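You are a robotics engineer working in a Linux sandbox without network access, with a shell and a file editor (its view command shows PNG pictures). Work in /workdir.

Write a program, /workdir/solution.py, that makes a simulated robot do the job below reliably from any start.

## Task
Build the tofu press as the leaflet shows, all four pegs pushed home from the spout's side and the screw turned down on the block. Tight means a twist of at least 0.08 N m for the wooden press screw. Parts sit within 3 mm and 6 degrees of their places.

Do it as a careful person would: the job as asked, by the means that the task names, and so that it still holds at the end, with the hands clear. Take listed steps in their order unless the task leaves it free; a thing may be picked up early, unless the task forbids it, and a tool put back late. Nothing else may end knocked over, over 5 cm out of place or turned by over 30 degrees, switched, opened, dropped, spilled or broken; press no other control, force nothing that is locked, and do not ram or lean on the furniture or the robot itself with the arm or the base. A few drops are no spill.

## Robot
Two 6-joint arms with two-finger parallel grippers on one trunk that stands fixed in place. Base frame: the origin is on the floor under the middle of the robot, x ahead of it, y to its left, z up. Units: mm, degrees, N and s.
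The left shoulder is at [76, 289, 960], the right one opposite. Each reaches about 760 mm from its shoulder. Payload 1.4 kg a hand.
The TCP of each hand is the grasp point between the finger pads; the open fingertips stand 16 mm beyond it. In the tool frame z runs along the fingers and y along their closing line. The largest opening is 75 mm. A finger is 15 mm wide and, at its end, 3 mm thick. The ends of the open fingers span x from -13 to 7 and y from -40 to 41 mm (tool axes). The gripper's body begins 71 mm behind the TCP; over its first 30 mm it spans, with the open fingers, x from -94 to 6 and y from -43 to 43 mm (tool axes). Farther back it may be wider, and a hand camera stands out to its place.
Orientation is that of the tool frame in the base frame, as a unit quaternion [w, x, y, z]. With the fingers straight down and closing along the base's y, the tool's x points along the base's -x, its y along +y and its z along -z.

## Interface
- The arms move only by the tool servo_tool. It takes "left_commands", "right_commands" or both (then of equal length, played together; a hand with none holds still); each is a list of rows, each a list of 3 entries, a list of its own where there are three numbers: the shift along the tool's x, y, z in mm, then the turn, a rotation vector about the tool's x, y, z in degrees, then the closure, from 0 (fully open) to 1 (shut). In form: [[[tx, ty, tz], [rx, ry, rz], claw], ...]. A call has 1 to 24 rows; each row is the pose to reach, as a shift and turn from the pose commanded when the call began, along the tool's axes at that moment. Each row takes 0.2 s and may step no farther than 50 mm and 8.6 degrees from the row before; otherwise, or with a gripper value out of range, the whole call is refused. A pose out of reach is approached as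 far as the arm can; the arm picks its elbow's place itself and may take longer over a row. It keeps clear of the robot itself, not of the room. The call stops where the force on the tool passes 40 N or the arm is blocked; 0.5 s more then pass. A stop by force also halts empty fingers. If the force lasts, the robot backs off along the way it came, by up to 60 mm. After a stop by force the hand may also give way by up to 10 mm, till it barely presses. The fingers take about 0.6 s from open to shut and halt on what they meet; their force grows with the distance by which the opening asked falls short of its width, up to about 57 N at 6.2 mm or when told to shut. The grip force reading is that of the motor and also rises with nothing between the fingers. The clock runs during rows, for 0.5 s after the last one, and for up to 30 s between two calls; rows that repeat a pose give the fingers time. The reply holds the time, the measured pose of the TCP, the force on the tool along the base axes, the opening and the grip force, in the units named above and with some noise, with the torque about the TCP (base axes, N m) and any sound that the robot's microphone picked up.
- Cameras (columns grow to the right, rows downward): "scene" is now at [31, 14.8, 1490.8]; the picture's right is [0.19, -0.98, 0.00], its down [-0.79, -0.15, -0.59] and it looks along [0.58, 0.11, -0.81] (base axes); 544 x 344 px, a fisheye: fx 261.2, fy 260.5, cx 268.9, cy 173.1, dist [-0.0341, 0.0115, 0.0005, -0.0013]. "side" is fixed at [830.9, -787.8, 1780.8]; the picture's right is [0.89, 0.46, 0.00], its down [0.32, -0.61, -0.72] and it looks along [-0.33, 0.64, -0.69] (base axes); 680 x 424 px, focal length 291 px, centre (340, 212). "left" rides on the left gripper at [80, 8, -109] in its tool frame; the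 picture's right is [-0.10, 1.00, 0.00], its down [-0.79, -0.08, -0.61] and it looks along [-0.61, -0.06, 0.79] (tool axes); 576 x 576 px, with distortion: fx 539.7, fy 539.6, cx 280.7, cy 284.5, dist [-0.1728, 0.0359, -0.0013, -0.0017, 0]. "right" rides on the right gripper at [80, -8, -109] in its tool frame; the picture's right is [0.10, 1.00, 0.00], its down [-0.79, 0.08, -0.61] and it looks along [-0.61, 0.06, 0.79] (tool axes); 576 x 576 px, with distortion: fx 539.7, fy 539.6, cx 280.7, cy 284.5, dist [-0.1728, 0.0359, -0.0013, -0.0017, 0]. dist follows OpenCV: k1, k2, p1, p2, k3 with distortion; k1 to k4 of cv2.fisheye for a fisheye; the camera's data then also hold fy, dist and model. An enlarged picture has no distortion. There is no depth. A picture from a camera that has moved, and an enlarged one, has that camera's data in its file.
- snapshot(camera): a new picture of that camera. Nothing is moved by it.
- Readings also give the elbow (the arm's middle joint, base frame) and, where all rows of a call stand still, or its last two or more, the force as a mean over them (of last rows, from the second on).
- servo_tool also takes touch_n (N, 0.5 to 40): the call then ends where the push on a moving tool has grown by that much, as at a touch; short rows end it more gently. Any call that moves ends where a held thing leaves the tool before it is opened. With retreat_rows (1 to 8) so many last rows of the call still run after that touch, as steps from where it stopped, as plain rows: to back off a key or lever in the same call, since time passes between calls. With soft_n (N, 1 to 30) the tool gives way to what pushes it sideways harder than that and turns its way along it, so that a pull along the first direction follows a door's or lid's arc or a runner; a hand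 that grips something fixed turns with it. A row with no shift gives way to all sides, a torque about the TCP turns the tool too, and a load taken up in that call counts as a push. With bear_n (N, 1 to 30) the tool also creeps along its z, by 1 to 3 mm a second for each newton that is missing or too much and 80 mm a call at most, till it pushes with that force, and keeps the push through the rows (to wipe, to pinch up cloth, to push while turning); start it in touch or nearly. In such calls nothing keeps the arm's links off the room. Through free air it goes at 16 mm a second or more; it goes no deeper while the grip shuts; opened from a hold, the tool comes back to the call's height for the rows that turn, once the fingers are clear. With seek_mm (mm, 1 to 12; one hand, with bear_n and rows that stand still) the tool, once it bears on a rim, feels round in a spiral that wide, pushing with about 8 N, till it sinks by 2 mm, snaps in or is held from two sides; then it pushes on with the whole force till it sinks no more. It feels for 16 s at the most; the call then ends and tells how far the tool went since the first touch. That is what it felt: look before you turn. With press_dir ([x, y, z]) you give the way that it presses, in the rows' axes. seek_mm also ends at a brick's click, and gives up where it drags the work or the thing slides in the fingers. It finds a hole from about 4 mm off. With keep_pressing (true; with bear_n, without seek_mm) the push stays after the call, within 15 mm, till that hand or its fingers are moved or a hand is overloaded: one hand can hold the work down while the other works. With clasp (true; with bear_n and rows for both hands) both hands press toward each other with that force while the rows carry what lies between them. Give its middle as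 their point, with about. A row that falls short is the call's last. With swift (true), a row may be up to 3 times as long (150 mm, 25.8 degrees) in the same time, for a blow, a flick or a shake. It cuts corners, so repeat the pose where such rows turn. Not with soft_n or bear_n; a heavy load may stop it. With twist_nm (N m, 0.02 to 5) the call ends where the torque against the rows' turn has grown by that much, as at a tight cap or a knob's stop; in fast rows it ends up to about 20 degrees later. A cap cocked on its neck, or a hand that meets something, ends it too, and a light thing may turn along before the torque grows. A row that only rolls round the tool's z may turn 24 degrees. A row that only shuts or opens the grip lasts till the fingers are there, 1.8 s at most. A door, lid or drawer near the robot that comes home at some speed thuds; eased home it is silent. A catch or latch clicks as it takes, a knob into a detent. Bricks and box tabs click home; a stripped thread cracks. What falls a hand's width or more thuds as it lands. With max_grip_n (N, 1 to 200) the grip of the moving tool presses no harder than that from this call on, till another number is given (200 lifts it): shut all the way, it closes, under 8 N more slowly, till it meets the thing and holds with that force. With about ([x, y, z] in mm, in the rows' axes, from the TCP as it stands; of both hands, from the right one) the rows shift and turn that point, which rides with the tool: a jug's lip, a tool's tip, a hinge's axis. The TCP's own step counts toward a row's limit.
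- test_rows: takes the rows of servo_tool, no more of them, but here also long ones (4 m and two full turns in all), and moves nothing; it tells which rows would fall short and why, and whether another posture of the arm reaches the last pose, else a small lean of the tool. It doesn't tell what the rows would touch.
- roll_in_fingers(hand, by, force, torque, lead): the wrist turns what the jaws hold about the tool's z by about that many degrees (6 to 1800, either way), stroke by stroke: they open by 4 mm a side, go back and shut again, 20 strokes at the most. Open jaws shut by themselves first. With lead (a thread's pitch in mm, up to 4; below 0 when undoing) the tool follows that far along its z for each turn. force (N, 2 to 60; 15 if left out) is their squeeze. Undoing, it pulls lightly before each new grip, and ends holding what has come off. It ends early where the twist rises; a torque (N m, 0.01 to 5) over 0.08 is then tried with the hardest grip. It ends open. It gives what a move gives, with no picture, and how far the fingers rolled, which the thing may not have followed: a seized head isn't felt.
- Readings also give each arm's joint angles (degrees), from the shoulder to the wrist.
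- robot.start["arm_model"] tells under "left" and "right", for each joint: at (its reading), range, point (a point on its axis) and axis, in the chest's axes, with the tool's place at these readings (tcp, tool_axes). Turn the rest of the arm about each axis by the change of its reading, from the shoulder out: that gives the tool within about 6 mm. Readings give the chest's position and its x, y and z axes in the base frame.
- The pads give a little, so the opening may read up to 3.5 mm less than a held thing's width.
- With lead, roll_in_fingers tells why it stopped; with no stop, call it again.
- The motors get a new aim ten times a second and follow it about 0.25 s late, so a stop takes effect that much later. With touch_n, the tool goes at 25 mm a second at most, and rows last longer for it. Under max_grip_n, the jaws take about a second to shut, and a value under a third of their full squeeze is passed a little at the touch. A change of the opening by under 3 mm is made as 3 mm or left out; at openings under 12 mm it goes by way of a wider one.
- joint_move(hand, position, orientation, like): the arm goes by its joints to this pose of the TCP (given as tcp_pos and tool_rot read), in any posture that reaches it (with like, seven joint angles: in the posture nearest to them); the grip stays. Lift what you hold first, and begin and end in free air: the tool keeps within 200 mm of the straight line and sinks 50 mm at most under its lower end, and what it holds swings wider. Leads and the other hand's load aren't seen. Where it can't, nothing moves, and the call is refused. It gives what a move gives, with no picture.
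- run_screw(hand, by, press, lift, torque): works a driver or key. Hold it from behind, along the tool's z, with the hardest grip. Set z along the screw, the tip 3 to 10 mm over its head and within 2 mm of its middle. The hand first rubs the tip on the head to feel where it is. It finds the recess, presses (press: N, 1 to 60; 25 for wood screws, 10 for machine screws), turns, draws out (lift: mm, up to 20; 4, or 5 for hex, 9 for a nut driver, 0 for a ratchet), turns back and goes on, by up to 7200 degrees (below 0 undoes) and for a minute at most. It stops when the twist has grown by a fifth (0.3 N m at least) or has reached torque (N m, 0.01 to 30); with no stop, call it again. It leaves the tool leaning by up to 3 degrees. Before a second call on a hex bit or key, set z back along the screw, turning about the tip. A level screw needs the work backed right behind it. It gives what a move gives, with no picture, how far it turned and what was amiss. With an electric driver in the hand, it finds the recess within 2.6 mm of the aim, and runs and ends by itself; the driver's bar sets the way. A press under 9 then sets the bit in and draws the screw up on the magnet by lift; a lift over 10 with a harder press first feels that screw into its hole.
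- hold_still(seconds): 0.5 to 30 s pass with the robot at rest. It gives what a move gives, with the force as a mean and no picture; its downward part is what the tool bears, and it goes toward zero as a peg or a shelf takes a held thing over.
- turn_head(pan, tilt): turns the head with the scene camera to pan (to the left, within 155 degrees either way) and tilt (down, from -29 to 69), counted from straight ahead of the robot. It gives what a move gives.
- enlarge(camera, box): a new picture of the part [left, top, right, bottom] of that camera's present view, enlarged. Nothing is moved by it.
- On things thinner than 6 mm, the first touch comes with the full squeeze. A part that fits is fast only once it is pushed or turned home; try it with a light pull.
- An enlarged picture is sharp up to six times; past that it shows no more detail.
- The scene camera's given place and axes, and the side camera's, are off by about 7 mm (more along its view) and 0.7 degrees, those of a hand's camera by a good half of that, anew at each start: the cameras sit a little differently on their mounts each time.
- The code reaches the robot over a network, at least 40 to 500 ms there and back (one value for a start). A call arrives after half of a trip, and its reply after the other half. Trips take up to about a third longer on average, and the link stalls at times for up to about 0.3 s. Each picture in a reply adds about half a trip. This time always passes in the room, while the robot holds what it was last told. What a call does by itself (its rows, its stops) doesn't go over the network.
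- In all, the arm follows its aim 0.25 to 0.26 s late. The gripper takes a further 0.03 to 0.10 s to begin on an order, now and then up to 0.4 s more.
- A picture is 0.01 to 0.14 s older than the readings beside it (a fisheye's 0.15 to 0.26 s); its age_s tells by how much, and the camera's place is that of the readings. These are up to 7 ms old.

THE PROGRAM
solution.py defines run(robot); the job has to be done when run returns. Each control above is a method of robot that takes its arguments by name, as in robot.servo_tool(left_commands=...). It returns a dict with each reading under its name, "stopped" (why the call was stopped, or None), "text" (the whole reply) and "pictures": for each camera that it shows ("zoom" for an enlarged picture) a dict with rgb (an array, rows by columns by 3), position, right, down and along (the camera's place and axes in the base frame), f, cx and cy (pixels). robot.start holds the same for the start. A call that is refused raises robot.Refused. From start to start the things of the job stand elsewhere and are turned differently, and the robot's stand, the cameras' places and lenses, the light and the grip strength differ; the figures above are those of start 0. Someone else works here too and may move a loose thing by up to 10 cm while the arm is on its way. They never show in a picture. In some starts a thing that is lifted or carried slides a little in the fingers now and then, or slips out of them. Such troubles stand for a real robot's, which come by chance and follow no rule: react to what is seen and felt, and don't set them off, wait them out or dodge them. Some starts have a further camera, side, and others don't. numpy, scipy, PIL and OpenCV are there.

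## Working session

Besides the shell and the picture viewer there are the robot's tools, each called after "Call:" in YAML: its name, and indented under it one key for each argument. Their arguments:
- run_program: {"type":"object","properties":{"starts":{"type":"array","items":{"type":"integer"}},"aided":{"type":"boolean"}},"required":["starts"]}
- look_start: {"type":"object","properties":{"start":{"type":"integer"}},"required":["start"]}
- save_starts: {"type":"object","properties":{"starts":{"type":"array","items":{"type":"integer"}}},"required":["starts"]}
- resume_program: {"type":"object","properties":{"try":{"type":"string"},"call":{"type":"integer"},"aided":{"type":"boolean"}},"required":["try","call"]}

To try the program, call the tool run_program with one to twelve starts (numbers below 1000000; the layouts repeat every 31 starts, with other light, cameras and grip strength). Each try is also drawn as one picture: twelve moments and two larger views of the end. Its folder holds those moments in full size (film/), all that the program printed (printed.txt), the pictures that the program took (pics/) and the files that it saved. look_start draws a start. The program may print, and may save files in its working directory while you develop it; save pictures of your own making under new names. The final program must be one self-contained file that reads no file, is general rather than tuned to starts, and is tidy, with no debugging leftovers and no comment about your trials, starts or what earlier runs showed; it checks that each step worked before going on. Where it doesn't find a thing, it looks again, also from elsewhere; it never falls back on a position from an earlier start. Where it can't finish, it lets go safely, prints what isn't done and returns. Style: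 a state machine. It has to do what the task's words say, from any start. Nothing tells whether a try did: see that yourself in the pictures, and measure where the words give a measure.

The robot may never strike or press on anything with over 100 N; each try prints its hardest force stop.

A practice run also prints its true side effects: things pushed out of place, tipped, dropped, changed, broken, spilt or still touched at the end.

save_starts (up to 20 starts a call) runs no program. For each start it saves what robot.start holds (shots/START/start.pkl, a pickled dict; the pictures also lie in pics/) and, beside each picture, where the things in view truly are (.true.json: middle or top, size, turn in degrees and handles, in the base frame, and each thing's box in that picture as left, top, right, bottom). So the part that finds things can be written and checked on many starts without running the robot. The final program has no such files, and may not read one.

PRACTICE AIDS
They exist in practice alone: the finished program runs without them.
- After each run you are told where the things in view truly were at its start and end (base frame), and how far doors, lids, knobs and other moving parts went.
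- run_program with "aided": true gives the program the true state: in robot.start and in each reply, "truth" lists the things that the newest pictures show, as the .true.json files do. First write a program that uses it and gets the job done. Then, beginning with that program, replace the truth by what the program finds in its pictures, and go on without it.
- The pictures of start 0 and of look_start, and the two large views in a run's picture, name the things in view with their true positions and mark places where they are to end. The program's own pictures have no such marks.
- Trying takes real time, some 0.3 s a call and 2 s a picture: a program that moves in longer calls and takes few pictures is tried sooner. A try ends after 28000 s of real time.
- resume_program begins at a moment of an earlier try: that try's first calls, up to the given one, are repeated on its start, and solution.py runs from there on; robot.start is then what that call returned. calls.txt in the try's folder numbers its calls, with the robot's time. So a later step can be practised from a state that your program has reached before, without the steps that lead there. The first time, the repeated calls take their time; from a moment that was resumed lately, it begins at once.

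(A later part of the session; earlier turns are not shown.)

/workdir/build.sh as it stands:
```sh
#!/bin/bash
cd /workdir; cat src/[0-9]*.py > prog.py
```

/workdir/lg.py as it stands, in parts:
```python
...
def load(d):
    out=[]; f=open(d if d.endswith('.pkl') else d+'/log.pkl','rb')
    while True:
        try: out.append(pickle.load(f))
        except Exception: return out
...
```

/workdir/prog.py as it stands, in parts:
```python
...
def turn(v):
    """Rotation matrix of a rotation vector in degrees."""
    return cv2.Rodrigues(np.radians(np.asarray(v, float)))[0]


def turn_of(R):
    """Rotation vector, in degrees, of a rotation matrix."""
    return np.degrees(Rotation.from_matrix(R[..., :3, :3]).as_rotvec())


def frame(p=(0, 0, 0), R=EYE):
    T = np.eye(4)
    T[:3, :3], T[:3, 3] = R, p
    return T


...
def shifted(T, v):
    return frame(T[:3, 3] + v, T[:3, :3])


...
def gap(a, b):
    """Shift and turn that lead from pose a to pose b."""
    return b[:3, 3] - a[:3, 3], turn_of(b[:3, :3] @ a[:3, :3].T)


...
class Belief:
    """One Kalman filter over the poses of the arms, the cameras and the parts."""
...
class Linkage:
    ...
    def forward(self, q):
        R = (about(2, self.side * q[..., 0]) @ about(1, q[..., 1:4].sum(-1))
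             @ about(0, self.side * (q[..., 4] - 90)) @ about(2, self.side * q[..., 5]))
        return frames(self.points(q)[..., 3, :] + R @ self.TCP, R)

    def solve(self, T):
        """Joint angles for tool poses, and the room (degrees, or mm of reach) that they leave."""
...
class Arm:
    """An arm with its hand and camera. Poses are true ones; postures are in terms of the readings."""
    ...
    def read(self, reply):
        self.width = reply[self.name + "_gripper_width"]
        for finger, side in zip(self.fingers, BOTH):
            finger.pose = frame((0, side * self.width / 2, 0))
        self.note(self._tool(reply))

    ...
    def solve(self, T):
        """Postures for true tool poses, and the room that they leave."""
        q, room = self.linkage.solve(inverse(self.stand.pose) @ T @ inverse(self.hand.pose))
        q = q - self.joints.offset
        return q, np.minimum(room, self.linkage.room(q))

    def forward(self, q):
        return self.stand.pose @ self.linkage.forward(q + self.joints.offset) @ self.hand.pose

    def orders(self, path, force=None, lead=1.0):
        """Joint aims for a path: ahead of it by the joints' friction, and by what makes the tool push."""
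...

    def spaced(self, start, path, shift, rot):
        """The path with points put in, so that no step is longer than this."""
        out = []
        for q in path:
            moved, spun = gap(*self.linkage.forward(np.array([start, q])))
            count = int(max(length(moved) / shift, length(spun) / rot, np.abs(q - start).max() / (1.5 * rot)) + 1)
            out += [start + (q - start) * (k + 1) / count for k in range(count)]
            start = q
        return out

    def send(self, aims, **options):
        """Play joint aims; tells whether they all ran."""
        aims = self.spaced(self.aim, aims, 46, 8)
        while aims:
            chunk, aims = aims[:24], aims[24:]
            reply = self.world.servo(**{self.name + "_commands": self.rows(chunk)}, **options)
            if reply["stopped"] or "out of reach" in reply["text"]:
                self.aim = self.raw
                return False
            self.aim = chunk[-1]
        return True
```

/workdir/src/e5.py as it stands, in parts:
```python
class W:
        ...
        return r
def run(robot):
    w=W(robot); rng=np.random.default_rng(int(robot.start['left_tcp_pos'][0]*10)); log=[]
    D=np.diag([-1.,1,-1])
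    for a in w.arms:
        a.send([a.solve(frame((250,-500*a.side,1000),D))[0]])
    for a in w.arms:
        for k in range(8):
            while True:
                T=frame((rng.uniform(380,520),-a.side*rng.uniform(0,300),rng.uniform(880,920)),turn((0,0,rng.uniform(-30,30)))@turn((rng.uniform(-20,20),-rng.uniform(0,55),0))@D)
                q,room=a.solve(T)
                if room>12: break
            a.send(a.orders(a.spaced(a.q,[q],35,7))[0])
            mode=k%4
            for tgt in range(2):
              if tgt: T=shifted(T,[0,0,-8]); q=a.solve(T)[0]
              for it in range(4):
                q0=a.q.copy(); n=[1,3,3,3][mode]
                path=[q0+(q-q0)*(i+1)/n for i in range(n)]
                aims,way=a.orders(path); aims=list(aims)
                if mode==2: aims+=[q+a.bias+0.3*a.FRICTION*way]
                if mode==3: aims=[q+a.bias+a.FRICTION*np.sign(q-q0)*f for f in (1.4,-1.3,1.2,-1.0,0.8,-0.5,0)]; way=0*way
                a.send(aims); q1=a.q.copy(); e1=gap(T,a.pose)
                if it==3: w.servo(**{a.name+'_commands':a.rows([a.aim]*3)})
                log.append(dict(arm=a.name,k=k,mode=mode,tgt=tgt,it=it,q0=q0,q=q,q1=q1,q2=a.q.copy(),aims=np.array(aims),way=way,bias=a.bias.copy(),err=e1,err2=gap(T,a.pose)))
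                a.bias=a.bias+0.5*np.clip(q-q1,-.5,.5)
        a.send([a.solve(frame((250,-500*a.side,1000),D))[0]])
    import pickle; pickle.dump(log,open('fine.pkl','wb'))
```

View /workdir/pics/m.png

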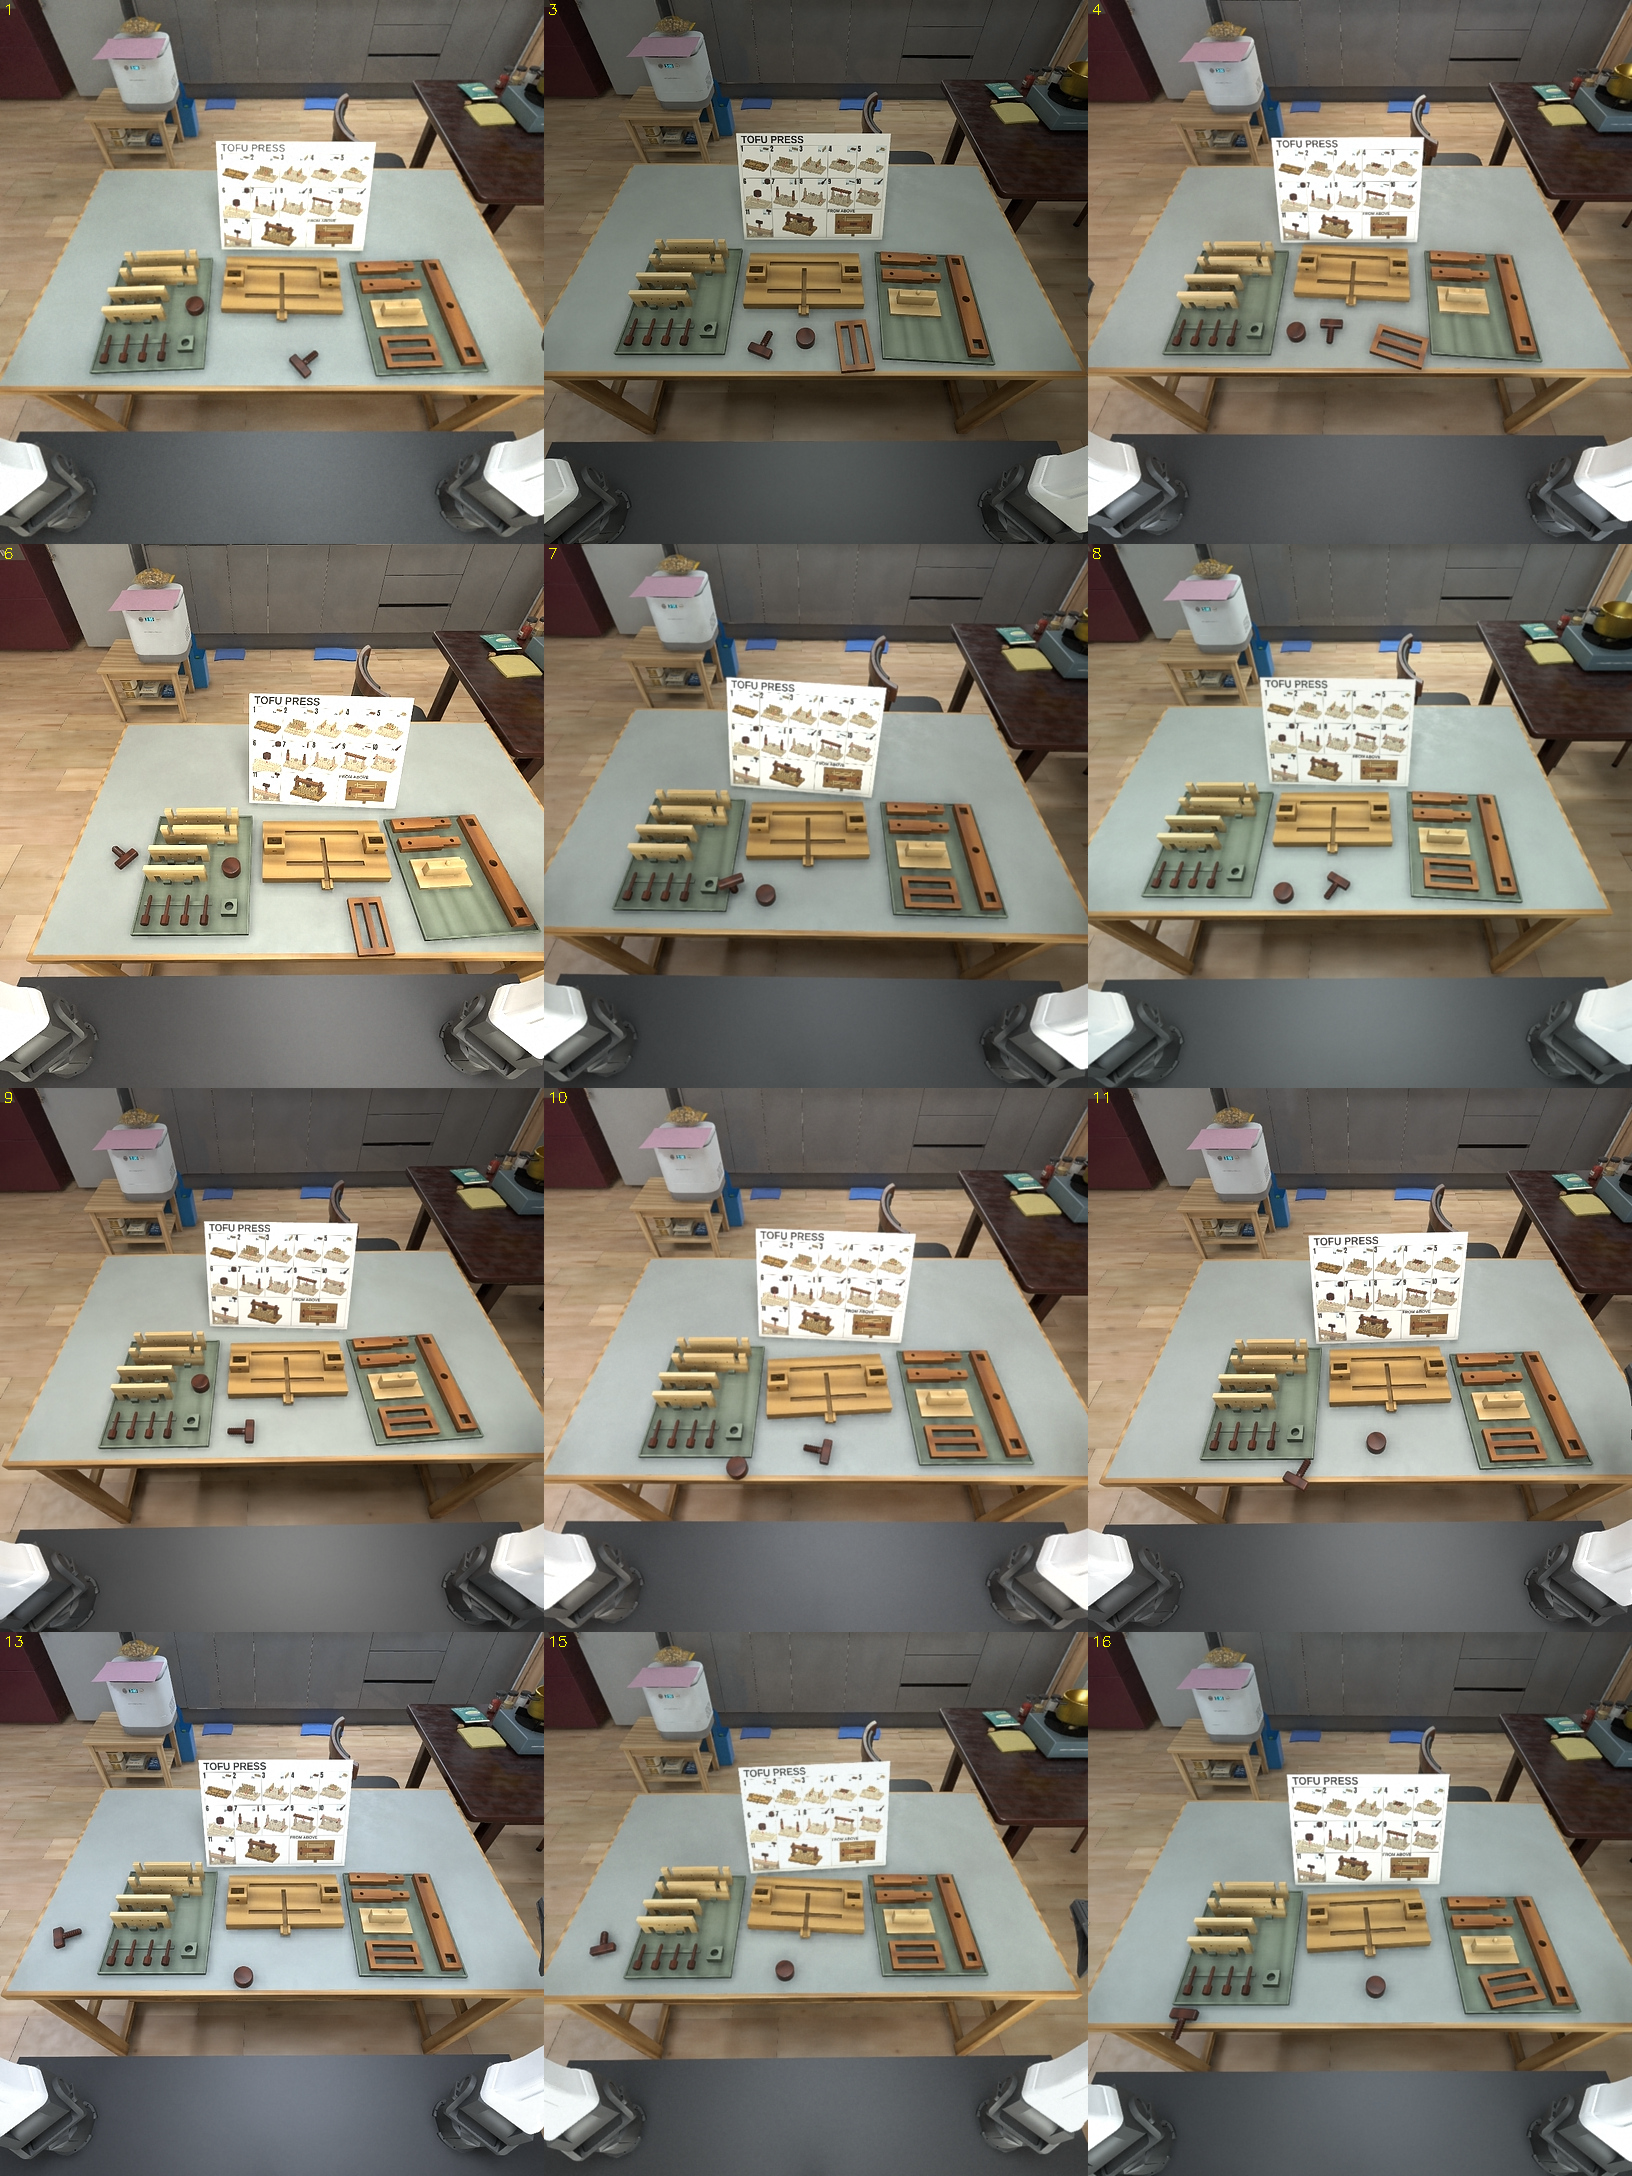

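```bash
cd /workdir && python3 - <<'E'
s=open('src/40_arm.py').read()
a=s.index('    def spaced'); b=s.index('    def send')
s=s[:a]+'''    def spaced(self, start, path, shift, rot):
        """The path with points put in, so that no step is longer than this."""
        out = []
        for q in path:
            poses = self.linkage.forward(np.linspace(start, q, 9))
            moved = np.linalg.norm(np.diff(poses[:, :3, 3], axis=0), axis=1).max()
            spun = np.linalg.norm(turn_of(poses[1:, :3, :3] @ poses[:-1, :3, :3].transpose(0, 2, 1)), axis=1).max()
            count = int(max(8 * moved / shift, 8 * spun / rot, np.abs(q - start).max() / (1.5 * rot)) + 1)
            out += list(np.linspace(start, q, count + 1)[1:])
            start = q
        return out

'''+s[b:]
open('src/40_arm.py','w').write(s)
s=open('src/e5.py').read()
s=s.replace("def run(robot):\n    w=W(robot); rng","def run(robot):\n    log=[]\n    try: go(robot,log)\n    finally:\n        import pickle; pickle.dump(log,open('fine.pkl','wb'))\ndef go(robot,log):\n    w=W(robot); rng").replace("; log=[]\n    D","\n    D").replace("    import pickle; pickle.dump(log,open('fine.pkl','wb'))\n","") 
s=s.replace("    finally:\n    def go","    finally:\n        import pickle; pickle.dump(log,open('fine.pkl','wb'))\ndef go")
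open('src/e5.py','w').write(s); print(s)
E
./build.sh; cat prog.py src/e5.py > solution.py
```

```text
class W:
    def __init__(s,robot):
        s.robot=robot; s.belief=Belief(); s.arms=[Arm(s,'left',-1),Arm(s,'right',1)]
    def servo(s,**kw):
        r=s.robot.servo_tool(**kw)
        for a in s.arms: a.read(r)
        return r
def run(robot):
    log=[]
    try: go(robot,log)
    finally:
        import pickle; pickle.dump(log,open('fine.pkl','wb'))
def go(robot,log):
    w=W(robot); rng=np.random.default_rng(int(robot.start['left_tcp_pos'][0]*10))
    D=np.diag([-1.,1,-1])
    for a in w.arms:
        a.send([a.solve(frame((250,-500*a.side,1000),D))[0]])
    for a in w.arms:
        for k in range(8):
            while True:
                T=frame((rng.uniform(380,520),-a.side*rng.uniform(0,300),rng.uniform(880,920)),turn((0,0,rng.uniform(-30,30)))@turn((rng.uniform(-20,20),-rng.uniform(0,55),0))@D)
                q,room=a.solve(T)
                if room>12: break
            a.send(a.orders(a.spaced(a.q,[q],35,7))[0])
            mode=k%4
            for tgt in range(2):
              if tgt: T=shifted(T,[0,0,-8]); q=a.solve(T)[0]
              for it in range(4):
                q0=a.q.copy(); n=[1,3,3,3][mode]
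                path=[q0+(q-q0)*(i+1)/n for i in range(n)]
                aims,way=a.orders(path); aims=list(aims)
                if mode==2: aims+=[q+a.bias+0.3*a.FRICTION*way]
                if mode==3: aims=[q+a.bias+a.FRICTION*np.sign(q-q0)*f for f in (1.4,-1.3,1.2,-1.0,0.8,-0.5,0)]; way=0*way
                a.send(aims); q1=a.q.copy(); e1=gap(T,a.pose)
                if it==3: w.servo(**{a.name+'_commands':a.rows([a.aim]*3)})
                log.append(dict(arm=a.name,k=k,mode=mode,tgt=tgt,it=it,q0=q0,q=q,q1=q1,q2=a.q.copy(),aims=np.array(aims),way=way,bias=a.bias.copy(),err=e1,err2=gap(T,a.pose)))
                a.bias=a.bias+0.5*np.clip(q-q1,-.5,.5)
        a.send([a.solve(frame((250,-500*a.side,1000),D))[0]])
```

Call:
run_program:
  starts: [1,4,6,8]
  aided: true

```text
start 1: the program ran to its end; ended at 289 s after 180 calls; force stops 0; side effects: none; picture: runs/008_start1/film.png
truly, at the start (base frame, mm): tofu press base middle [538.0, -38.0, 771.0], turned -91.0 degrees; long side board middle [613.0, 288.0, 781.0], turned -88.0 degrees; long side board middle [558.0, 286.0, 781.0], turned -88.0 degrees; short end board middle [501.0, 329.0, 777.0], turned -88.0 degrees; short end board middle [446.0, 327.0, 777.0], turned -88.0 degrees; slatted drain grate middle [357.0, -336.0, 755.0], turned -88.0 degrees; press lid middle [460.0, -332.0, 776.0], turned -88.0 degrees; round pressure block middle [479.0, 186.0, 760.0], turned -167.0 degrees; press upright middle [605.0, -328.0, 757.0], turned 2.0 degrees; press upright middle [543.0, -331.0, 757.0], turned 2.0 degrees; cross beam middle [475.0, -463.0, 758.0], turned 2.0 degrees; locking peg middle [364.0, 380.0, 755.0], turned -88.0 degrees; locking peg middle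 [366.0, 336.0, 755.0], turned -88.0 degrees; locking peg middle [368.0, 292.0, 755.0], turned -88.0 degrees; locking peg middle [370.0, 248.0, 755.0], turned -88.0 degrees; wooden press screw middle [337.0, -92.0, 749.0], turned -141.0 degrees
truly, at the end (base frame, mm): tofu press base middle [538.0, -38.0, 771.0], turned -91.0 degrees; long side board middle [613.0, 288.0, 781.0], turned -88.0 degrees; long side board middle [558.0, 286.0, 781.0], turned -88.0 degrees; short end board middle [501.0, 329.0, 777.0], turned -88.0 degrees; short end board middle [446.0, 327.0, 777.0], turned -88.0 degrees; slatted drain grate middle [357.0, -336.0, 755.0], turned -88.0 degrees; press lid middle [460.0, -332.0, 776.0], turned -88.0 degrees; round pressure block middle [479.0, 186.0, 760.0], turned -167.0 degrees; press upright middle [605.0, -328.0, 757.0], turned 2.0 degrees; press upright middle [543.0, -331.0, 757.0], turned 2.0 degrees; cross beam middle [475.0, -463.0, 758.0], turned 2.0 degrees; locking peg middle [364.0, 380.0, 755.0], turned -88.0 degrees; locking peg middle [366.0, 336.0, 755.0], turned -88.0 degrees; locking peg middle [368.0, 292.0, 755.0], turned -88.0 degrees; locking peg middle [370.0, 248.0, 755.0], turned -88.0 degrees; wooden press screw middle [337.0, -92.0, 749.0], turned -141.0 degrees

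start 4: the program ran to its end; ended at 290 s after 180 calls; force stops 0; side effects: none; picture: runs/008_start4/film.png
truly, at the start (base frame, mm): tofu press base middle [594.0, 14.0, 771.0], turned -93.0 degrees; long side board middle [661.0, 338.0, 781.0], turned -90.0 degrees; long side board middle [606.0, 338.0, 781.0], turned -90.0 degrees; short end board middle [552.0, 384.0, 777.0], turned -90.0 degrees; short end board middle [497.0, 384.0, 777.0], turned -90.0 degrees; slatted drain grate middle [384.0, -101.0, 748.0], turned -109.0 degrees; press lid middle [512.0, -277.0, 776.0], turned -94.0 degrees; round pressure block middle [419.0, 153.0, 753.0], turned 17.0 degrees; press upright middle [656.0, -289.0, 757.0], turned -4.0 degrees; press upright middle [594.0, -285.0, 757.0], turned -4.0 degrees; cross beam middle [512.0, -409.0, 758.0], turned -4.0 degrees; locking peg middle [417.0, 441.0, 755.0], turned -90.0 degrees; locking peg middle [417.0, 397.0, 755.0], turned -90.0 degrees; locking peg middle [417.0, 353.0, 755.0], turned -90.0 degrees; locking peg middle [416.0, 309.0, 755.0], turned -90.0 degrees; wooden press screw middle [423.0, 68.0, 749.0], turned 87.0 degrees
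truly, at the end (base frame, mm): tofu press base middle [594.0, 14.0, 771.0], turned -93.0 degrees; long side board middle [661.0, 338.0, 781.0], turned -90.0 degrees; long side board middle [606.0, 338.0, 781.0], turned -90.0 degrees; short end board middle [552.0, 384.0, 777.0], turned -90.0 degrees; short end board middle [497.0, 384.0, 777.0], turned -90.0 degrees; slatted drain grate middle [384.0, -101.0, 748.0], turned -109.0 degrees; press lid middle [512.0, -277.0, 776.0], turned -94.0 degrees; round pressure block middle [419.0, 153.0, 753.0], turned 17.0 degrees; press upright middle [656.0, -289.0, 757.0], turned -4.0 degrees; press upright middle [594.0, -285.0, 757.0], turned -4.0 degrees; cross beam middle [512.0, -409.0, 758.0], turned -4.0 degrees; locking peg middle [417.0, 441.0, 755.0], turned -90.0 degrees; locking peg middle [417.0, 397.0, 755.0], turned -90.0 degrees; locking peg middle [417.0, 353.0, 755.0], turned -90.0 degrees; locking peg middle [416.0, 309.0, 755.0], turned -90.0 degrees; wooden press screw middle [423.0, 68.0, 749.0], turned 87.0 degrees

start 6: the program ran to its end; ended at 292 s after 180 calls; force stops 0; side effects: none; picture: runs/008_start6/film.png
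truly, at the start (base frame, mm): tofu press base middle [469.0, -140.0, 771.0], turned -90.0 degrees; long side board middle [570.0, 175.0, 781.0], turned -90.0 degrees; long side board middle [515.0, 175.0, 781.0], turned -90.0 degrees; short end board middle [460.0, 220.0, 777.0], turned -90.0 degrees; short end board middle [405.0, 220.0, 777.0], turned -90.0 degrees; slatted drain grate middle [288.0, -226.0, 748.0], turned -178.0 degrees; press lid middle [415.0, -421.0, 776.0], turned -87.0 degrees; round pressure block middle [430.0, 92.0, 760.0], turned -90.0 degrees; press upright middle [560.0, -415.0, 757.0], turned 3.0 degrees; press upright middle [498.0, -418.0, 757.0], turned 3.0 degrees; cross beam middle [433.0, -552.0, 758.0], turned 3.0 degrees; locking peg middle [325.0, 277.0, 755.0], turned -90.0 degrees; locking peg middle [325.0, 233.0, 755.0], turned -90.0 degrees; locking peg middle [325.0, 189.0, 755.0], turned -90.0 degrees; locking peg middle [325.0, 145.0, 755.0], turned -90.0 degrees; wooden press screw middle [476.0, 380.0, 749.0], turned -38.0 degrees
truly, at the end (base frame, mm): tofu press base middle [469.0, -140.0, 771.0], turned -90.0 degrees; long side board middle [570.0, 175.0, 781.0], turned -90.0 degrees; long side board middle [515.0, 175.0, 781.0], turned -90.0 degrees; short end board middle [460.0, 220.0, 777.0], turned -90.0 degrees; short end board middle [405.0, 220.0, 777.0], turned -90.0 degrees; slatted drain grate middle [288.0, -226.0, 748.0], turned -178.0 degrees; press lid middle [415.0, -421.0, 776.0], turned -87.0 degrees; round pressure block middle [430.0, 92.0, 760.0], turned -90.0 degrees; press upright middle [560.0, -415.0, 757.0], turned 3.0 degrees; press upright middle [498.0, -418.0, 757.0],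 turned 3.0 degrees; cross beam middle [433.0, -552.0, 758.0], turned 3.0 degrees; locking peg middle [325.0, 277.0, 755.0], turned -90.0 degrees; locking peg middle [325.0, 233.0, 755.0], turned -90.0 degrees; locking peg middle [325.0, 189.0, 755.0], turned -90.0 degrees; locking peg middle [325.0, 145.0, 755.0], turned -90.0 degrees; wooden press screw middle [476.0, 380.0, 749.0], turned -38.0 degrees

start 8: the program ran to its end; ended at 262 s after 180 calls; force stops 0; side effects: none; picture: runs/008_start8/film.png
truly, at the start (base frame, mm): tofu press base middle [575.0, 59.0, 771.0], turned -90.0 degrees; long side board middle [663.0, 373.0, 781.0], turned -91.0 degrees; long side board middle [608.0, 374.0, 781.0], turned -91.0 degrees; short end board middle [553.0, 419.0, 777.0], turned -91.0 degrees; short end board middle [498.0, 420.0, 777.0], turned -91.0 degrees; slatted drain grate middle [415.0, -232.0, 755.0], turned 85.0 degrees; press lid middle [511.0, -232.0, 776.0], turned -94.0 degrees; round pressure block middle [370.0, 170.0, 753.0], turned 18.0 degrees; press upright middle [656.0, -243.0, 757.0], turned -4.0 degrees; press upright middle [594.0, -239.0, 757.0], turned -4.0 degrees; cross beam middle [513.0, -364.0, 758.0], turned -4.0 degrees; locking peg middle [419.0, 478.0, 755.0], turned -91.0 degrees; locking peg middle [419.0, 434.0, 755.0], turned -91.0 degrees; locking peg middle [418.0, 390.0, 755.0], turned -91.0 degrees; locking peg middle [418.0, 346.0, 755.0], turned -91.0 degrees; wooden press screw middle [384.0, 52.0, 749.0], turned 57.0 degrees
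truly, at the end (base frame, mm): tofu press base middle [575.0, 59.0, 771.0], turned -90.0 degrees; long side board middle [663.0, 373.0, 781.0], turned -91.0 degrees; long side board middle [608.0, 374.0, 781.0], turned -91.0 degrees; short end board middle [553.0, 419.0, 777.0], turned -91.0 degrees; short end board middle [498.0, 420.0, 777.0], turned -91.0 degrees; slatted drain grate middle [415.0, -232.0, 755.0], turned 85.0 degrees; press lid middle [511.0, -232.0, 776.0], turned -94.0 degrees; round pressure block middle [370.0, 170.0, 753.0], turned 18.0 degrees; press upright middle [656.0, -243.0, 757.0], turned -4.0 degrees; press upright middle [594.0, -239.0, 757.0], turned -4.0 degrees; cross beam middle [513.0, -364.0, 758.0], turned -4.0 degrees; locking peg middle [419.0, 478.0, 755.0], turned -91.0 degrees; locking peg middle [419.0, 434.0, 755.0], turned -91.0 degrees; locking peg middle [418.0, 390.0, 755.0], turned -91.0 degrees; locking peg middle [418.0, 346.0, 755.0], turned -91.0 degrees; wooden press screw middle [384.0, 52.0, 749.0], turned 57.0 degrees
```

```bash
cd /workdir && cat > a6.py <<'E'
import pickle,numpy as np,glob
np.set_printoptions(precision=2,suppress=True,linewidth=170)
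L=[e for f in glob.glob('runs/008_*/fine.pkl') for e in pickle.load(open(f,'rb'))]
for mode in range(4):
  for tgt in range(2):
    s=''
    for it in range(4):
        E=[e for e in L if e['mode']==mode and e['it']==it and e['tgt']==tgt]
        d=np.array([np.linalg.norm(e['err'][0]) for e in E]); r=np.array([np.linalg.norm(e['err'][1]) for e in E])
        s+=' | %.2f %.2f r%.2f'%(np.median(d),np.percentile(d,90),np.median(r))
    print(mode,tgt,s,' after wait', np.median([np.linalg.norm(e['err2'][0]-e['err'][0]) for e in E]).round(2))
for mode in range(4):
    E=[e for e in L if e['mode']==mode]; print(mode,np.sqrt(np.mean([(e['q1']-e['q'])**2 for e in E],0)))
for e in [e for e in L if e['mode']==1][:16]: print(e['tgt'],e['it'],'want',e['q']-e['q0'],'err',e['q1']-e['q'],'bias',e['bias'])
for e in [e for e in L if e['mode']==3][:8]: print(e['tgt'],e['it'],'want',e['q']-e['q0'],'err',e['q1']-e['q'],'bias',e['bias'])
E
python3 a6.py
```

```text
0 0  | 1.51 3.27 r0.29 | 1.29 2.42 r0.36 | 1.43 2.75 r0.28 | 1.58 3.17 r0.36  after wait 0.19
0 1  | 1.32 2.54 r0.29 | 1.61 3.12 r0.43 | 1.04 2.03 r0.22 | 1.23 2.85 r0.28  after wait 0.22
1 0  | 1.35 3.22 r0.28 | 1.58 3.67 r0.37 | 1.49 3.46 r0.31 | 1.82 3.15 r0.36  after wait 0.19
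1 1  | 1.52 3.19 r0.37 | 2.40 4.38 r0.32 | 1.19 3.17 r0.33 | 1.61 2.16 r0.28  after wait 0.14
2 0  | 1.62 2.87 r0.31 | 1.50 3.45 r0.29 | 1.22 2.48 r0.24 | 1.03 1.42 r0.20  after wait 0.09
2 1  | 0.98 2.04 r0.20 | 1.23 2.67 r0.28 | 1.62 2.42 r0.20 | 1.10 2.72 r0.21  after wait 0.1
3 0  | 1.27 2.44 r0.25 | 1.00 2.17 r0.19 | 1.29 2.09 r0.17 | 1.09 1.91 r0.16  after wait 0.1
3 1  | 1.89 4.07 r0.24 | 1.17 2.25 r0.15 | 1.09 1.92 r0.16 | 1.02 2.00 r0.16  after wait 0.1
0 [0.08 0.15 0.27 0.27 0.19 0.17]
1 [0.06 0.24 0.3  0.26 0.16 0.17]
2 [0.06 0.16 0.32 0.26 0.14 0.12]
3 [0.07 0.17 0.26 0.23 0.1  0.11]
0 0 want [-0.39  0.72 -0.01 -0.31 -0.36  0.03] err [-0.21  0.36 -0.18  0.14 -0.36  0.03] bias [-0.   -0.22 -0.3   0.16 -0.19 -0.13]
0 1 want [ 0.21 -0.36  0.18 -0.14  0.36 -0.03] err [ 0.24 -0.64  0.06 -0.07  0.21 -0.37] bias [ 0.1  -0.4  -0.21  0.09 -0.01 -0.14]
0 2 want [-0.24  0.64 -0.06  0.07 -0.21  0.37] err [-0.11  0.55  0.01 -0.1  -0.21  0.2 ] bias [-0.02 -0.15 -0.24  0.13 -0.11  0.04]
0 3 want [ 0.11 -0.55 -0.01  0.1   0.21 -0.2 ] err [ 0.12 -0.83  0.13 -0.01  0.32 -0.04] bias [ 0.03 -0.4  -0.24  0.18 -0.01 -0.06]
1 0 want [-0.13  2.3   1.15 -2.76 -0.32  0.14] err [-0.18  0.3   0.03  0.12 -0.27  0.16] bias [-0.03 -0.15 -0.31  0.18 -0.17 -0.04]
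1 1 want [ 0.18 -0.3  -0.03 -0.12  0.27 -0.16] err [ 0.17 -0.26 -0.49 -0.2   0.32 -0.27] bias [ 0.06 -0.3  -0.32  0.12 -0.04 -0.12]
1 2 want [-0.17  0.26  0.49  0.2  -0.32  0.27] err [-0.    0.42  0.14  0.12 -0.19  0.04] bias [-0.02 -0.17 -0.08  0.22 -0.19  0.02]
1 3 want [ 0.   -0.42 -0.14 -0.12  0.19 -0.04] err [-0.   -0.69 -0.52  0.16 -0.06 -0.14] bias [-0.02 -0.38 -0.15  0.16 -0.1  -0.  ]
0 0 want [-0.15 -0.37  0.71 -0.45 -0.16  0.09] err [-0.17  0.19 -0.26  0.3  -0.39  0.1 ] bias [ 0.01  0.1  -0.28  0.17 -0.11 -0.06]
0 1 want [ 0.17 -0.19  0.26 -0.3   0.39 -0.1 ] err [ 0.07 -0.04  0.13 -0.14  0.02 -0.19] bias [ 0.09  0.01 -0.15  0.02  0.08 -0.11]
0 2 want [-0.07  0.04 -0.13  0.14 -0.02  0.19] err [ 0.01  0.12 -0.18  0.27  0.02  0.21] bias [ 0.06  0.02 -0.22  0.08  0.07 -0.02]
0 3 want [-0.01 -0.12  0.18 -0.27 -0.02 -0.21] err [ 0.01 -0.02  0.4  -0.53  0.1   0.09] bias [ 0.05 -0.04 -0.13 -0.05  0.06 -0.12]
1 0 want [-0.01  0.4   0.9  -1.15 -0.1  -0.09] err [ 0.01  0.24 -0.24  0.37  0.09 -0.09] bias [ 0.04 -0.03 -0.33  0.2   0.02 -0.17]
1 1 want [-0.01 -0.24  0.24 -0.37 -0.09  0.09] err [ 0.01  0.1  -0.09  0.08 -0.09  0.21] bias [ 0.04 -0.15 -0.22  0.02 -0.03 -0.12]
1 2 want [-0.01 -0.1   0.09 -0.08  0.09 -0.21] err [ 0.01 -0.03  0.01 -0.05  0.13 -0.28] bias [ 0.04 -0.2  -0.17 -0.02  0.02 -0.22]
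1 3 want [-0.01  0.03 -0.01  0.05 -0.13  0.28] err [ 0.01  0.11 -0.14  0.15 -0.3   0.07] bias [ 0.03 -0.18 -0.18  0.01 -0.05 -0.08]
0 0 want [-0.22  0.39 -0.01  0.04  0.33 -0.11] err [ 0.15 -0.13 -0.07  0.08 -0.02  0.07] bias [-0.04 -0.04 -0.24  0.05 -0.05 -0.12]
0 1 want [-0.15  0.13  0.07 -0.08  0.02 -0.07] err [-0.01 -0.04  0.46  0.03  0.03  0.07] bias [-0.12  0.03 -0.2   0.   -0.04 -0.15]
0 2 want [ 0.01  0.04 -0.46 -0.03 -0.03 -0.07] err [-0.01  0.18 -0.61  0.37 -0.02 -0.09] bias [-0.11  0.05 -0.43 -0.01 -0.06 -0.18]
0 3 want [ 0.01 -0.18  0.61 -0.37  0.02  0.09] err [-0.01 -0.01  0.33 -0.14 -0.02 -0.09] bias [-0.11 -0.04 -0.18 -0.2  -0.05 -0.14]
1 0 want [ 0.02  0.37  0.9  -1.48  0.06  0.14] err [-0.02 -0.28 -0.07 -0.29 -0.06 -0.26] bias [-0.1  -0.04 -0.35 -0.13 -0.04 -0.09]
1 1 want [0.02 0.28 0.07 0.29 0.06 0.26] err [-0.02  0.19 -0.22 -0.09 -0.03  0.04] bias [-0.09  0.1  -0.31  0.02 -0.    0.03]
1 2 want [ 0.02 -0.19  0.22  0.09  0.03 -0.04] err [-0.02  0.19 -0.11  0.15 -0.03  0.04] bias [-0.08  0.01 -0.2   0.06  0.01  0.01]
1 3 want [ 0.02 -0.19  0.11 -0.15  0.03 -0.04] err [-0.02  0.25 -0.35  0.15 -0.    0.03] bias [-0.08 -0.08 -0.15 -0.01  0.02 -0.01]
```

```bash
cd /workdir && cat > a7.py <<'E'
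import pickle,numpy as np,glob,cv2
np.set_printoptions(precision=2,suppress=True,linewidth=170)
for f in sorted(glob.glob('runs/008_*/fine.pkl'))[:2]:
  L=pickle.load(open(f,'rb'))
  for arm,k in [('left',0),('left',1),('right',4)]:
    print(f,arm,k,[e for e in L if e['arm']==arm and e['k']==k][0]['q'])
    for e in [e for e in L if e['arm']==arm and e['k']==k]:
        print('moved',e['q1']-e['q0'],'lead',e['aims'][-1]-e['q1'], 'later',e['q2']-e['q1'] if e['it']==3 else '')
E
python3 a7.py
```

```text
runs/008_start1/fine.pkl left 0 [ 14.77  12.58 108.87  45.67  95.95  18.29]
moved [-0.17  0.13 -0.3   0.45 -0.61 -0.29] lead [-0.61  0.7  -0.91 -0.   -0.16 -0.52] later 
moved [-0.28 -0.31 -0.17 -0.62  0.34 -0.14] lead [-0.42 -0.64 -0.88 -0.33  0.47 -0.43] later 
moved [ 0.28  0.16 -0.14  0.23 -0.    0.39] lead [ 0.18  0.91 -0.8   0.31 -0.4  -0.  ] later 
moved [-0.41  0.16  0.04 -0.31 -0.26 -0.58] lead [-0.35  0.78 -0.22  0.24 -0.18 -0.4 ] later [-0.02 -0.01  0.01 -0.   -0.   -0.02]
moved [ 0.21  0.63  1.39 -1.49  0.5   0.37] lead [ 0.41  0.64  0.24 -0.28  0.26  0.16] later 
moved [ 0.2  -0.14 -0.71  0.16 -0.23 -0.3 ] lead [ 0.23 -0.92 -0.39 -0.05 -0.49 -0.41] later 
moved [ 0.   -0.02  0.17 -0.05 -0.09  0.54] lead [-0.7  -0.92  0.94 -0.44 -0.44 -0.06] later 
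moved [-0.19 -0.36  0.66 -0.15  0.04 -0.42] lead [-0.6  -0.57  0.46 -0.33 -0.04 -0.63] later [-0.01  0.07 -0.1   0.13  0.   -0.  ]
runs/008_start1/fine.pkl left 1 [ 38.29  46.54  55.37  73.02 110.83  19.31]
moved [ 0.15 -0.02 -0.89  0.56  0.    0.21] lead [ 0.37  0.09 -0.6   0.65  0.43  0.46] later 
moved [ 0.01 -0.03  0.84  0.06  0.06  0.17] lead [ 0.42  0.94 -0.19  0.71  0.4   0.44] later 
moved [ 0.08  0.15 -0.84  0.47  0.02  0.15] lead [ 0.4   0.82 -0.84  0.33 -0.05  0.35] later 
moved [ 0.18 -0.35  0.66 -0.7   0.    0.  ] lead [ 0.24 -0.48 -0.24  0.13 -0.49 -0.05] later [ 0.    0.07 -0.18  0.14 -0.13  0.  ]
moved [-0.16  0.09  1.99 -1.74  0.   -0.04] lead [-0.51  1.02 -0.37  0.09  0.46 -0.01] later 
moved [ 0.03  0.11 -1.25  0.77  0.1   0.14] lead [ 0.31  0.92 -0.62  0.16  0.4   0.26] later 
moved [ 0.   -0.11  0.73 -0.9  -0.02 -0.39] lead [-0.11 -0.61  0.15  0.05 -0.   -0.2 ] later 
moved [ 0.    0.14  0.01  0.46 -0.01  0.32] lead [-0.11  0.87 -0.48  0.5   0.02  0.42] later [ 0.   -0.02  0.06 -0.04  0.    0.05]
runs/008_start1/fine.pkl right 4 [ 53.85  19.76 111.11  18.05 137.03  31.08]
moved [-0.15 -0.16  0.37 -0.86 -0.22 -0.77] lead [-0.41 -1.    0.47  0.24 -0.2  -0.05] later 
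moved [-0.18 -0.52  0.66  0.24  0.15  0.24] lead [-0.26 -0.56 -0.11  0.87  0.53  0.6 ] later 
moved [ 0.05  0.35 -0.82  0.05 -0.23 -0.07] lead [ 0.6   0.87 -0.78  0.04 -0.11 -0.16] later 
moved [ 0.15 -0.13  0.7  -0.45  0.03 -0.09] lead [ 0.5   0.21 -0.07  0.46  0.78  0.33] later [ 0.01  0.    0.02 -0.01  0.01  0.  ]
moved [ 0.    0.87  0.71 -1.33  0.43  0.28] lead [-0.37  1.02 -0.08  0.27  0.42  0.51] later 
moved [-0.12  0.27 -0.3   0.35 -0.29 -0.41] lead [-0.29  0.79 -1.11  0.29 -0.28  0.03] later 
moved [ 0.28 -0.11  0.01 -0.16  0.05  0.7 ] lead [ 0.3  -0.79  0.17 -0.1   0.08  0.25] later 
moved [-0.44 -0.27  0.37 -0.76 -0.31 -0.83] lead [-0.21 -0.56 -0.16  0.56 -0.05  0.04] later [-0.03 -0.06  0.06 -0.03 -0.01 -0.03]
runs/008_start4/fine.pkl left 0 [  4.74  -3.98 132.29  13.94  64.78  -3.77]
moved [ 0.26  0.26  0.08 -0.31 -0.09  0.17] lead [ 0.37  0.69 -0.09 -0.45 -0.36  0.29] later 
moved [-0.14 -0.14 -0.28  0.04  0.26 -0.36] lead [-0.36 -0.83 -0.48 -0.51  0.26 -0.21] later 
moved [ 0.12  0.16  0.27 -0.57 -0.47  0.53] lead [ 0.41  0.62  0.58  0.01 -0.21  0.19] later 
moved [-0.09 -0.16 -0.11  1.    0.56 -0.4 ] lead [-0.35 -0.89 -0.59  0.01  0.21 -0.35] later [ 0.    0.01 -0.09  0.07  0.01  0.  ]
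moved [ 0.13  0.89  1.39 -2.9  -0.56  0.4 ] lead [ 0.4   0.66  0.59 -0.24 -0.22  0.11] later 
moved [-0.2  -0.26 -0.1   0.39  0.46 -0.45] lead [-0.27 -0.7  -0.57  0.25  0.29 -0.38] later 
moved [ 0.25  0.15  0.15 -0.15  0.    0.31] lead [ 0.38  0.86  0.55 -0.43 -0.65  0.2 ] later 
moved [-0.1   0.37 -0.04  0.09 -0.22 -0.31] lead [-0.41  0.52 -0.7  -0.14 -0.53 -0.37] later [ 0.    0.01 -0.04  0.02  0.    0.  ]
runs/008_start4/fine.pkl left 1 [ 29.84  12.83 126.1  -13.11  80.54   7.54]
moved [ 0.09 -0.07  0.03 -0.07  0.29 -0.09] lead [ 0.39 -0.05  0.81 -0.75  0.24 -0.43] later 
moved [-0.14  0.03  0.52 -0.38 -0.35  0.  ] lead [-0.32  0.77  0.42 -0.5  -0.27 -0.02] later 
moved [ 0.04  0.22 -0.21  0.03  0.2  -0.04] lead [ 0.53  0.58 -0.74  0.29  0.52  0.04] later 
moved [ 0.1  -0.39 -0.13  0.21  0.43  0.2 ] lead [ 0.46 -0.72 -0.64  0.12  0.14  0.27] later [ 0.03  0.01 -0.03  0.03  0.02  0.02]
moved [-0.11  1.47  0.8  -1.84 -0.49 -0.41] lead [-0.31  0.61  0.69 -0.81 -0.39 -0.2 ] later 
moved [ 0.14 -0.41  0.21 -0.31  0.33  0.54] lead [ 0.41 -0.65  0.55 -0.61  0.19  0.19] later 
moved [-0.15  0.31 -0.04 -0.03 -0.56 -0.31] lead [-0.33  0.77 -0.69  0.22 -0.19 -0.44] later 
moved [ 0.17 -0.12 -0.21  0.16  0.76  0.21] lead [ 0.37 -0.74 -0.5   0.11  0.07  0.17] later [ 0.    0.03 -0.04 -0.   -0.13 -0.  ]
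runs/008_start4/fine.pkl right 4 [ 44.02  32.55  89.07  49.19 143.78  65.13]
moved [-0.17 -0.06  0.16 -0.31  0.25 -0.34] lead [-0.49 -1.08  1.04 -0.71  0.44 -0.27] later 
moved [-0.15 -0.55  1.06 -0.84  0.11  0.15] lead [-0.37 -0.64  0.23 -0.06  0.38  0.43] later 
moved [ 0.    0.15 -0.16  0.07 -0.01 -0.43] lead [ 0.52  0.96 -1.1   0.86 -0.04  0.03] later 
moved [ 0.14  0.32 -0.54  0.32 -0.1   0.39] lead [ 0.43  0.72 -0.74  0.74  0.05  0.62] later [ 0.01  0.02 -0.03  0.02  0.    0.02]
moved [ 0.    0.43  1.33 -1.47  0.12 -0.04] lead [-0.43  0.76  0.32 -0.1   0.4   0.25] later 
moved [-0.07 -0.11 -0.05 -0.46 -0.19  0.  ] lead [-0.38 -0.75 -0.92  0.34 -0.26  0.27] later 
moved [ 0.03  0.11 -0.08  0.68  0.11  0.06] lead [ 0.45  0.77 -0.86  0.63  0.55  0.22] later 
moved [ 0.    0.03 -0.06  0.21  0.25  0.15] lead [ 0.03 -0.88  0.46 -0.47  0.33 -0.35] later [ 0.   -0.01  0.04 -0.04  0.    0.  ]
```

```bash
cd /workdir && cat > src/e6.py <<'E'
class W:
    def __init__(s,robot):
        s.robot=robot; s.belief=Belief(); s.arms=[Arm(s,'left',-1),Arm(s,'right',1)]
    def servo(s,**kw):
        r=s.robot.servo_tool(**kw)
        for a in s.arms: a.read(r)
        return r
def run(robot):
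    log=[]
    try: go(robot,log)
    finally:
        import pickle; pickle.dump(log,open('fine.pkl','wb'))
def go(robot,log):
    w=W(robot); rng=np.random.default_rng(int(robot.start['left_tcp_pos'][0]*10))
    D=np.diag([-1.,1,-1])
    for a in w.arms:
        a.send([a.solve(frame((250,-500*a.side,1000),D))[0]])
    for a in w.arms:
        for k in range(3):
            while True:
                T=frame((rng.uniform(380,520),-a.side*rng.uniform(0,300),rng.uniform(880,920)),turn((0,0,rng.uniform(-30,30)))@turn((rng.uniform(-20,20),-rng.uniform(0,55),0))@D)
                q,room=a.solve(T)
                if room>15: break
            a.send(a.orders(a.spaced(a.q,[q],35,7))[0])
            up=a.solve(shifted(T,[0,0,10]))[0]; d=q-up; way=np.where(d>=0,1,-1); d=way*np.maximum(np.abs(d),0.8)
            for mode in range(4):
              bias=np.zeros(6)
              for it in range(6):
                n=[1,3,6,3][mode]; F=a.FRICTION*way
                aims=[q-d+bias-F]*2+[q-d+d*(i+1)/n+F+bias for i in range(n)]
                if mode==3: aims+=[q+bias]
                a.send(aims); q1=a.raw.copy(); e1=gap(T,a.forward(q1))
                log.append(dict(arm=a.name,k=k,mode=mode,it=it,q=q,q1=q1,d=d,bias=bias.copy(),err=e1))
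                if it>=2: bias=bias+(q-q1)*(1 if it==2 else .6)
            # staircase in one direction
            aim=q+F
            for it in range(10):
                aim=aim+0.12*way; a.send([aim]); log.append(dict(arm=a.name,k=k,mode=9,it=it,q=aim,q1=a.raw.copy(),d=d))
        a.send([a.solve(frame((250,-500*a.side,1000),D))[0]])
E
cat prog.py src/e6.py > solution.py
```

```text
(no output)
```

Call:
run_program:
  starts: [1,4]
  aided: true

```text
start 1: the program ran to its end; ended at 358 s after 214 calls; force stops 0; side effects: none; picture: runs/009_start1/film.png
truly, at the start (base frame, mm): tofu press base middle [538.0, -38.0, 771.0], turned -91.0 degrees; long side board middle [613.0, 288.0, 781.0], turned -88.0 degrees; long side board middle [558.0, 286.0, 781.0], turned -88.0 degrees; short end board middle [501.0, 329.0, 777.0], turned -88.0 degrees; short end board middle [446.0, 327.0, 777.0], turned -88.0 degrees; slatted drain grate middle [357.0, -336.0, 755.0], turned -88.0 degrees; press lid middle [460.0, -332.0, 776.0], turned -88.0 degrees; round pressure block middle [479.0, 186.0, 760.0], turned -167.0 degrees; press upright middle [605.0, -328.0, 757.0], turned 2.0 degrees; press upright middle [543.0, -331.0, 757.0], turned 2.0 degrees; cross beam middle [475.0, -463.0, 758.0], turned 2.0 degrees; locking peg middle [364.0, 380.0, 755.0], turned -88.0 degrees; locking peg middle [366.0, 336.0, 755.0], turned -88.0 degrees; locking peg middle [368.0, 292.0, 755.0], turned -88.0 degrees; locking peg middle [370.0, 248.0, 755.0], turned -88.0 degrees; wooden press screw middle [337.0, -92.0, 749.0], turned -141.0 degrees
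truly, at the end (base frame, mm): tofu press base middle [538.0, -38.0, 771.0], turned -91.0 degrees; long side board middle [613.0, 288.0, 781.0], turned -88.0 degrees; long side board middle [558.0, 286.0, 781.0], turned -88.0 degrees; short end board middle [501.0, 329.0, 777.0], turned -88.0 degrees; short end board middle [446.0, 327.0, 777.0], turned -88.0 degrees; slatted drain grate middle [357.0, -336.0, 755.0], turned -88.0 degrees; press lid middle [460.0, -332.0, 776.0], turned -88.0 degrees; round pressure block middle [479.0, 186.0, 760.0], turned -167.0 degrees; press upright middle [605.0, -328.0, 757.0], turned 2.0 degrees; press upright middle [543.0, -331.0, 757.0], turned 2.0 degrees; cross beam middle [475.0, -463.0, 758.0], turned 2.0 degrees; locking peg middle [364.0, 380.0, 755.0], turned -88.0 degrees; locking peg middle [366.0, 336.0, 755.0], turned -88.0 degrees; locking peg middle [368.0, 292.0, 755.0], turned -88.0 degrees; locking peg middle [370.0, 248.0, 755.0], turned -88.0 degrees; wooden press screw middle [337.0, -92.0, 749.0], turned -141.0 degrees

start 4: the program ran to its end; ended at 360 s after 214 calls; force stops 0; side effects: none; picture: runs/009_start4/film.png
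truly, at the start (base frame, mm): tofu press base middle [594.0, 14.0, 771.0], turned -93.0 degrees; long side board middle [661.0, 338.0, 781.0], turned -90.0 degrees; long side board middle [606.0, 338.0, 781.0], turned -90.0 degrees; short end board middle [552.0, 384.0, 777.0], turned -90.0 degrees; short end board middle [497.0, 384.0, 777.0], turned -90.0 degrees; slatted drain grate middle [384.0, -101.0, 748.0], turned -109.0 degrees; press lid middle [512.0, -277.0, 776.0], turned -94.0 degrees; round pressure block middle [419.0, 153.0, 753.0], turned 17.0 degrees; press upright middle [656.0, -289.0, 757.0], turned -4.0 degrees; press upright middle [594.0, -285.0, 757.0], turned -4.0 degrees; cross beam middle [512.0, -409.0, 758.0], turned -4.0 degrees; locking peg middle [417.0, 441.0, 755.0], turned -90.0 degrees; locking peg middle [417.0, 397.0, 755.0], turned -90.0 degrees; locking peg middle [417.0, 353.0, 755.0], turned -90.0 degrees; locking peg middle [416.0, 309.0, 755.0], turned -90.0 degrees; wooden press screw middle [423.0, 68.0, 749.0], turned 87.0 degrees
truly, at the end (base frame, mm): tofu press base middle [594.0, 14.0, 771.0], turned -93.0 degrees; long side board middle [661.0, 338.0, 781.0], turned -90.0 degrees; long side board middle [606.0, 338.0, 781.0], turned -90.0 degrees; short end board middle [552.0, 384.0, 777.0], turned -90.0 degrees; short end board middle [497.0, 384.0, 777.0], turned -90.0 degrees; slatted drain grate middle [384.0, -101.0, 748.0], turned -109.0 degrees; press lid middle [512.0, -277.0, 776.0], turned -94.0 degrees; round pressure block middle [419.0, 153.0, 753.0], turned 17.0 degrees; press upright middle [656.0, -289.0, 757.0], turned -4.0 degrees; press upright middle [594.0, -285.0, 757.0], turned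 -4.0 degrees; cross beam middle [512.0, -409.0, 758.0], turned -4.0 degrees; locking peg middle [417.0, 441.0, 755.0], turned -90.0 degrees; locking peg middle [417.0, 397.0, 755.0], turned -90.0 degrees; locking peg middle [417.0, 353.0, 755.0], turned -90.0 degrees; locking peg middle [416.0, 309.0, 755.0], turned -90.0 degrees; wooden press screw middle [423.0, 68.0, 749.0], turned 87.0 degrees
```

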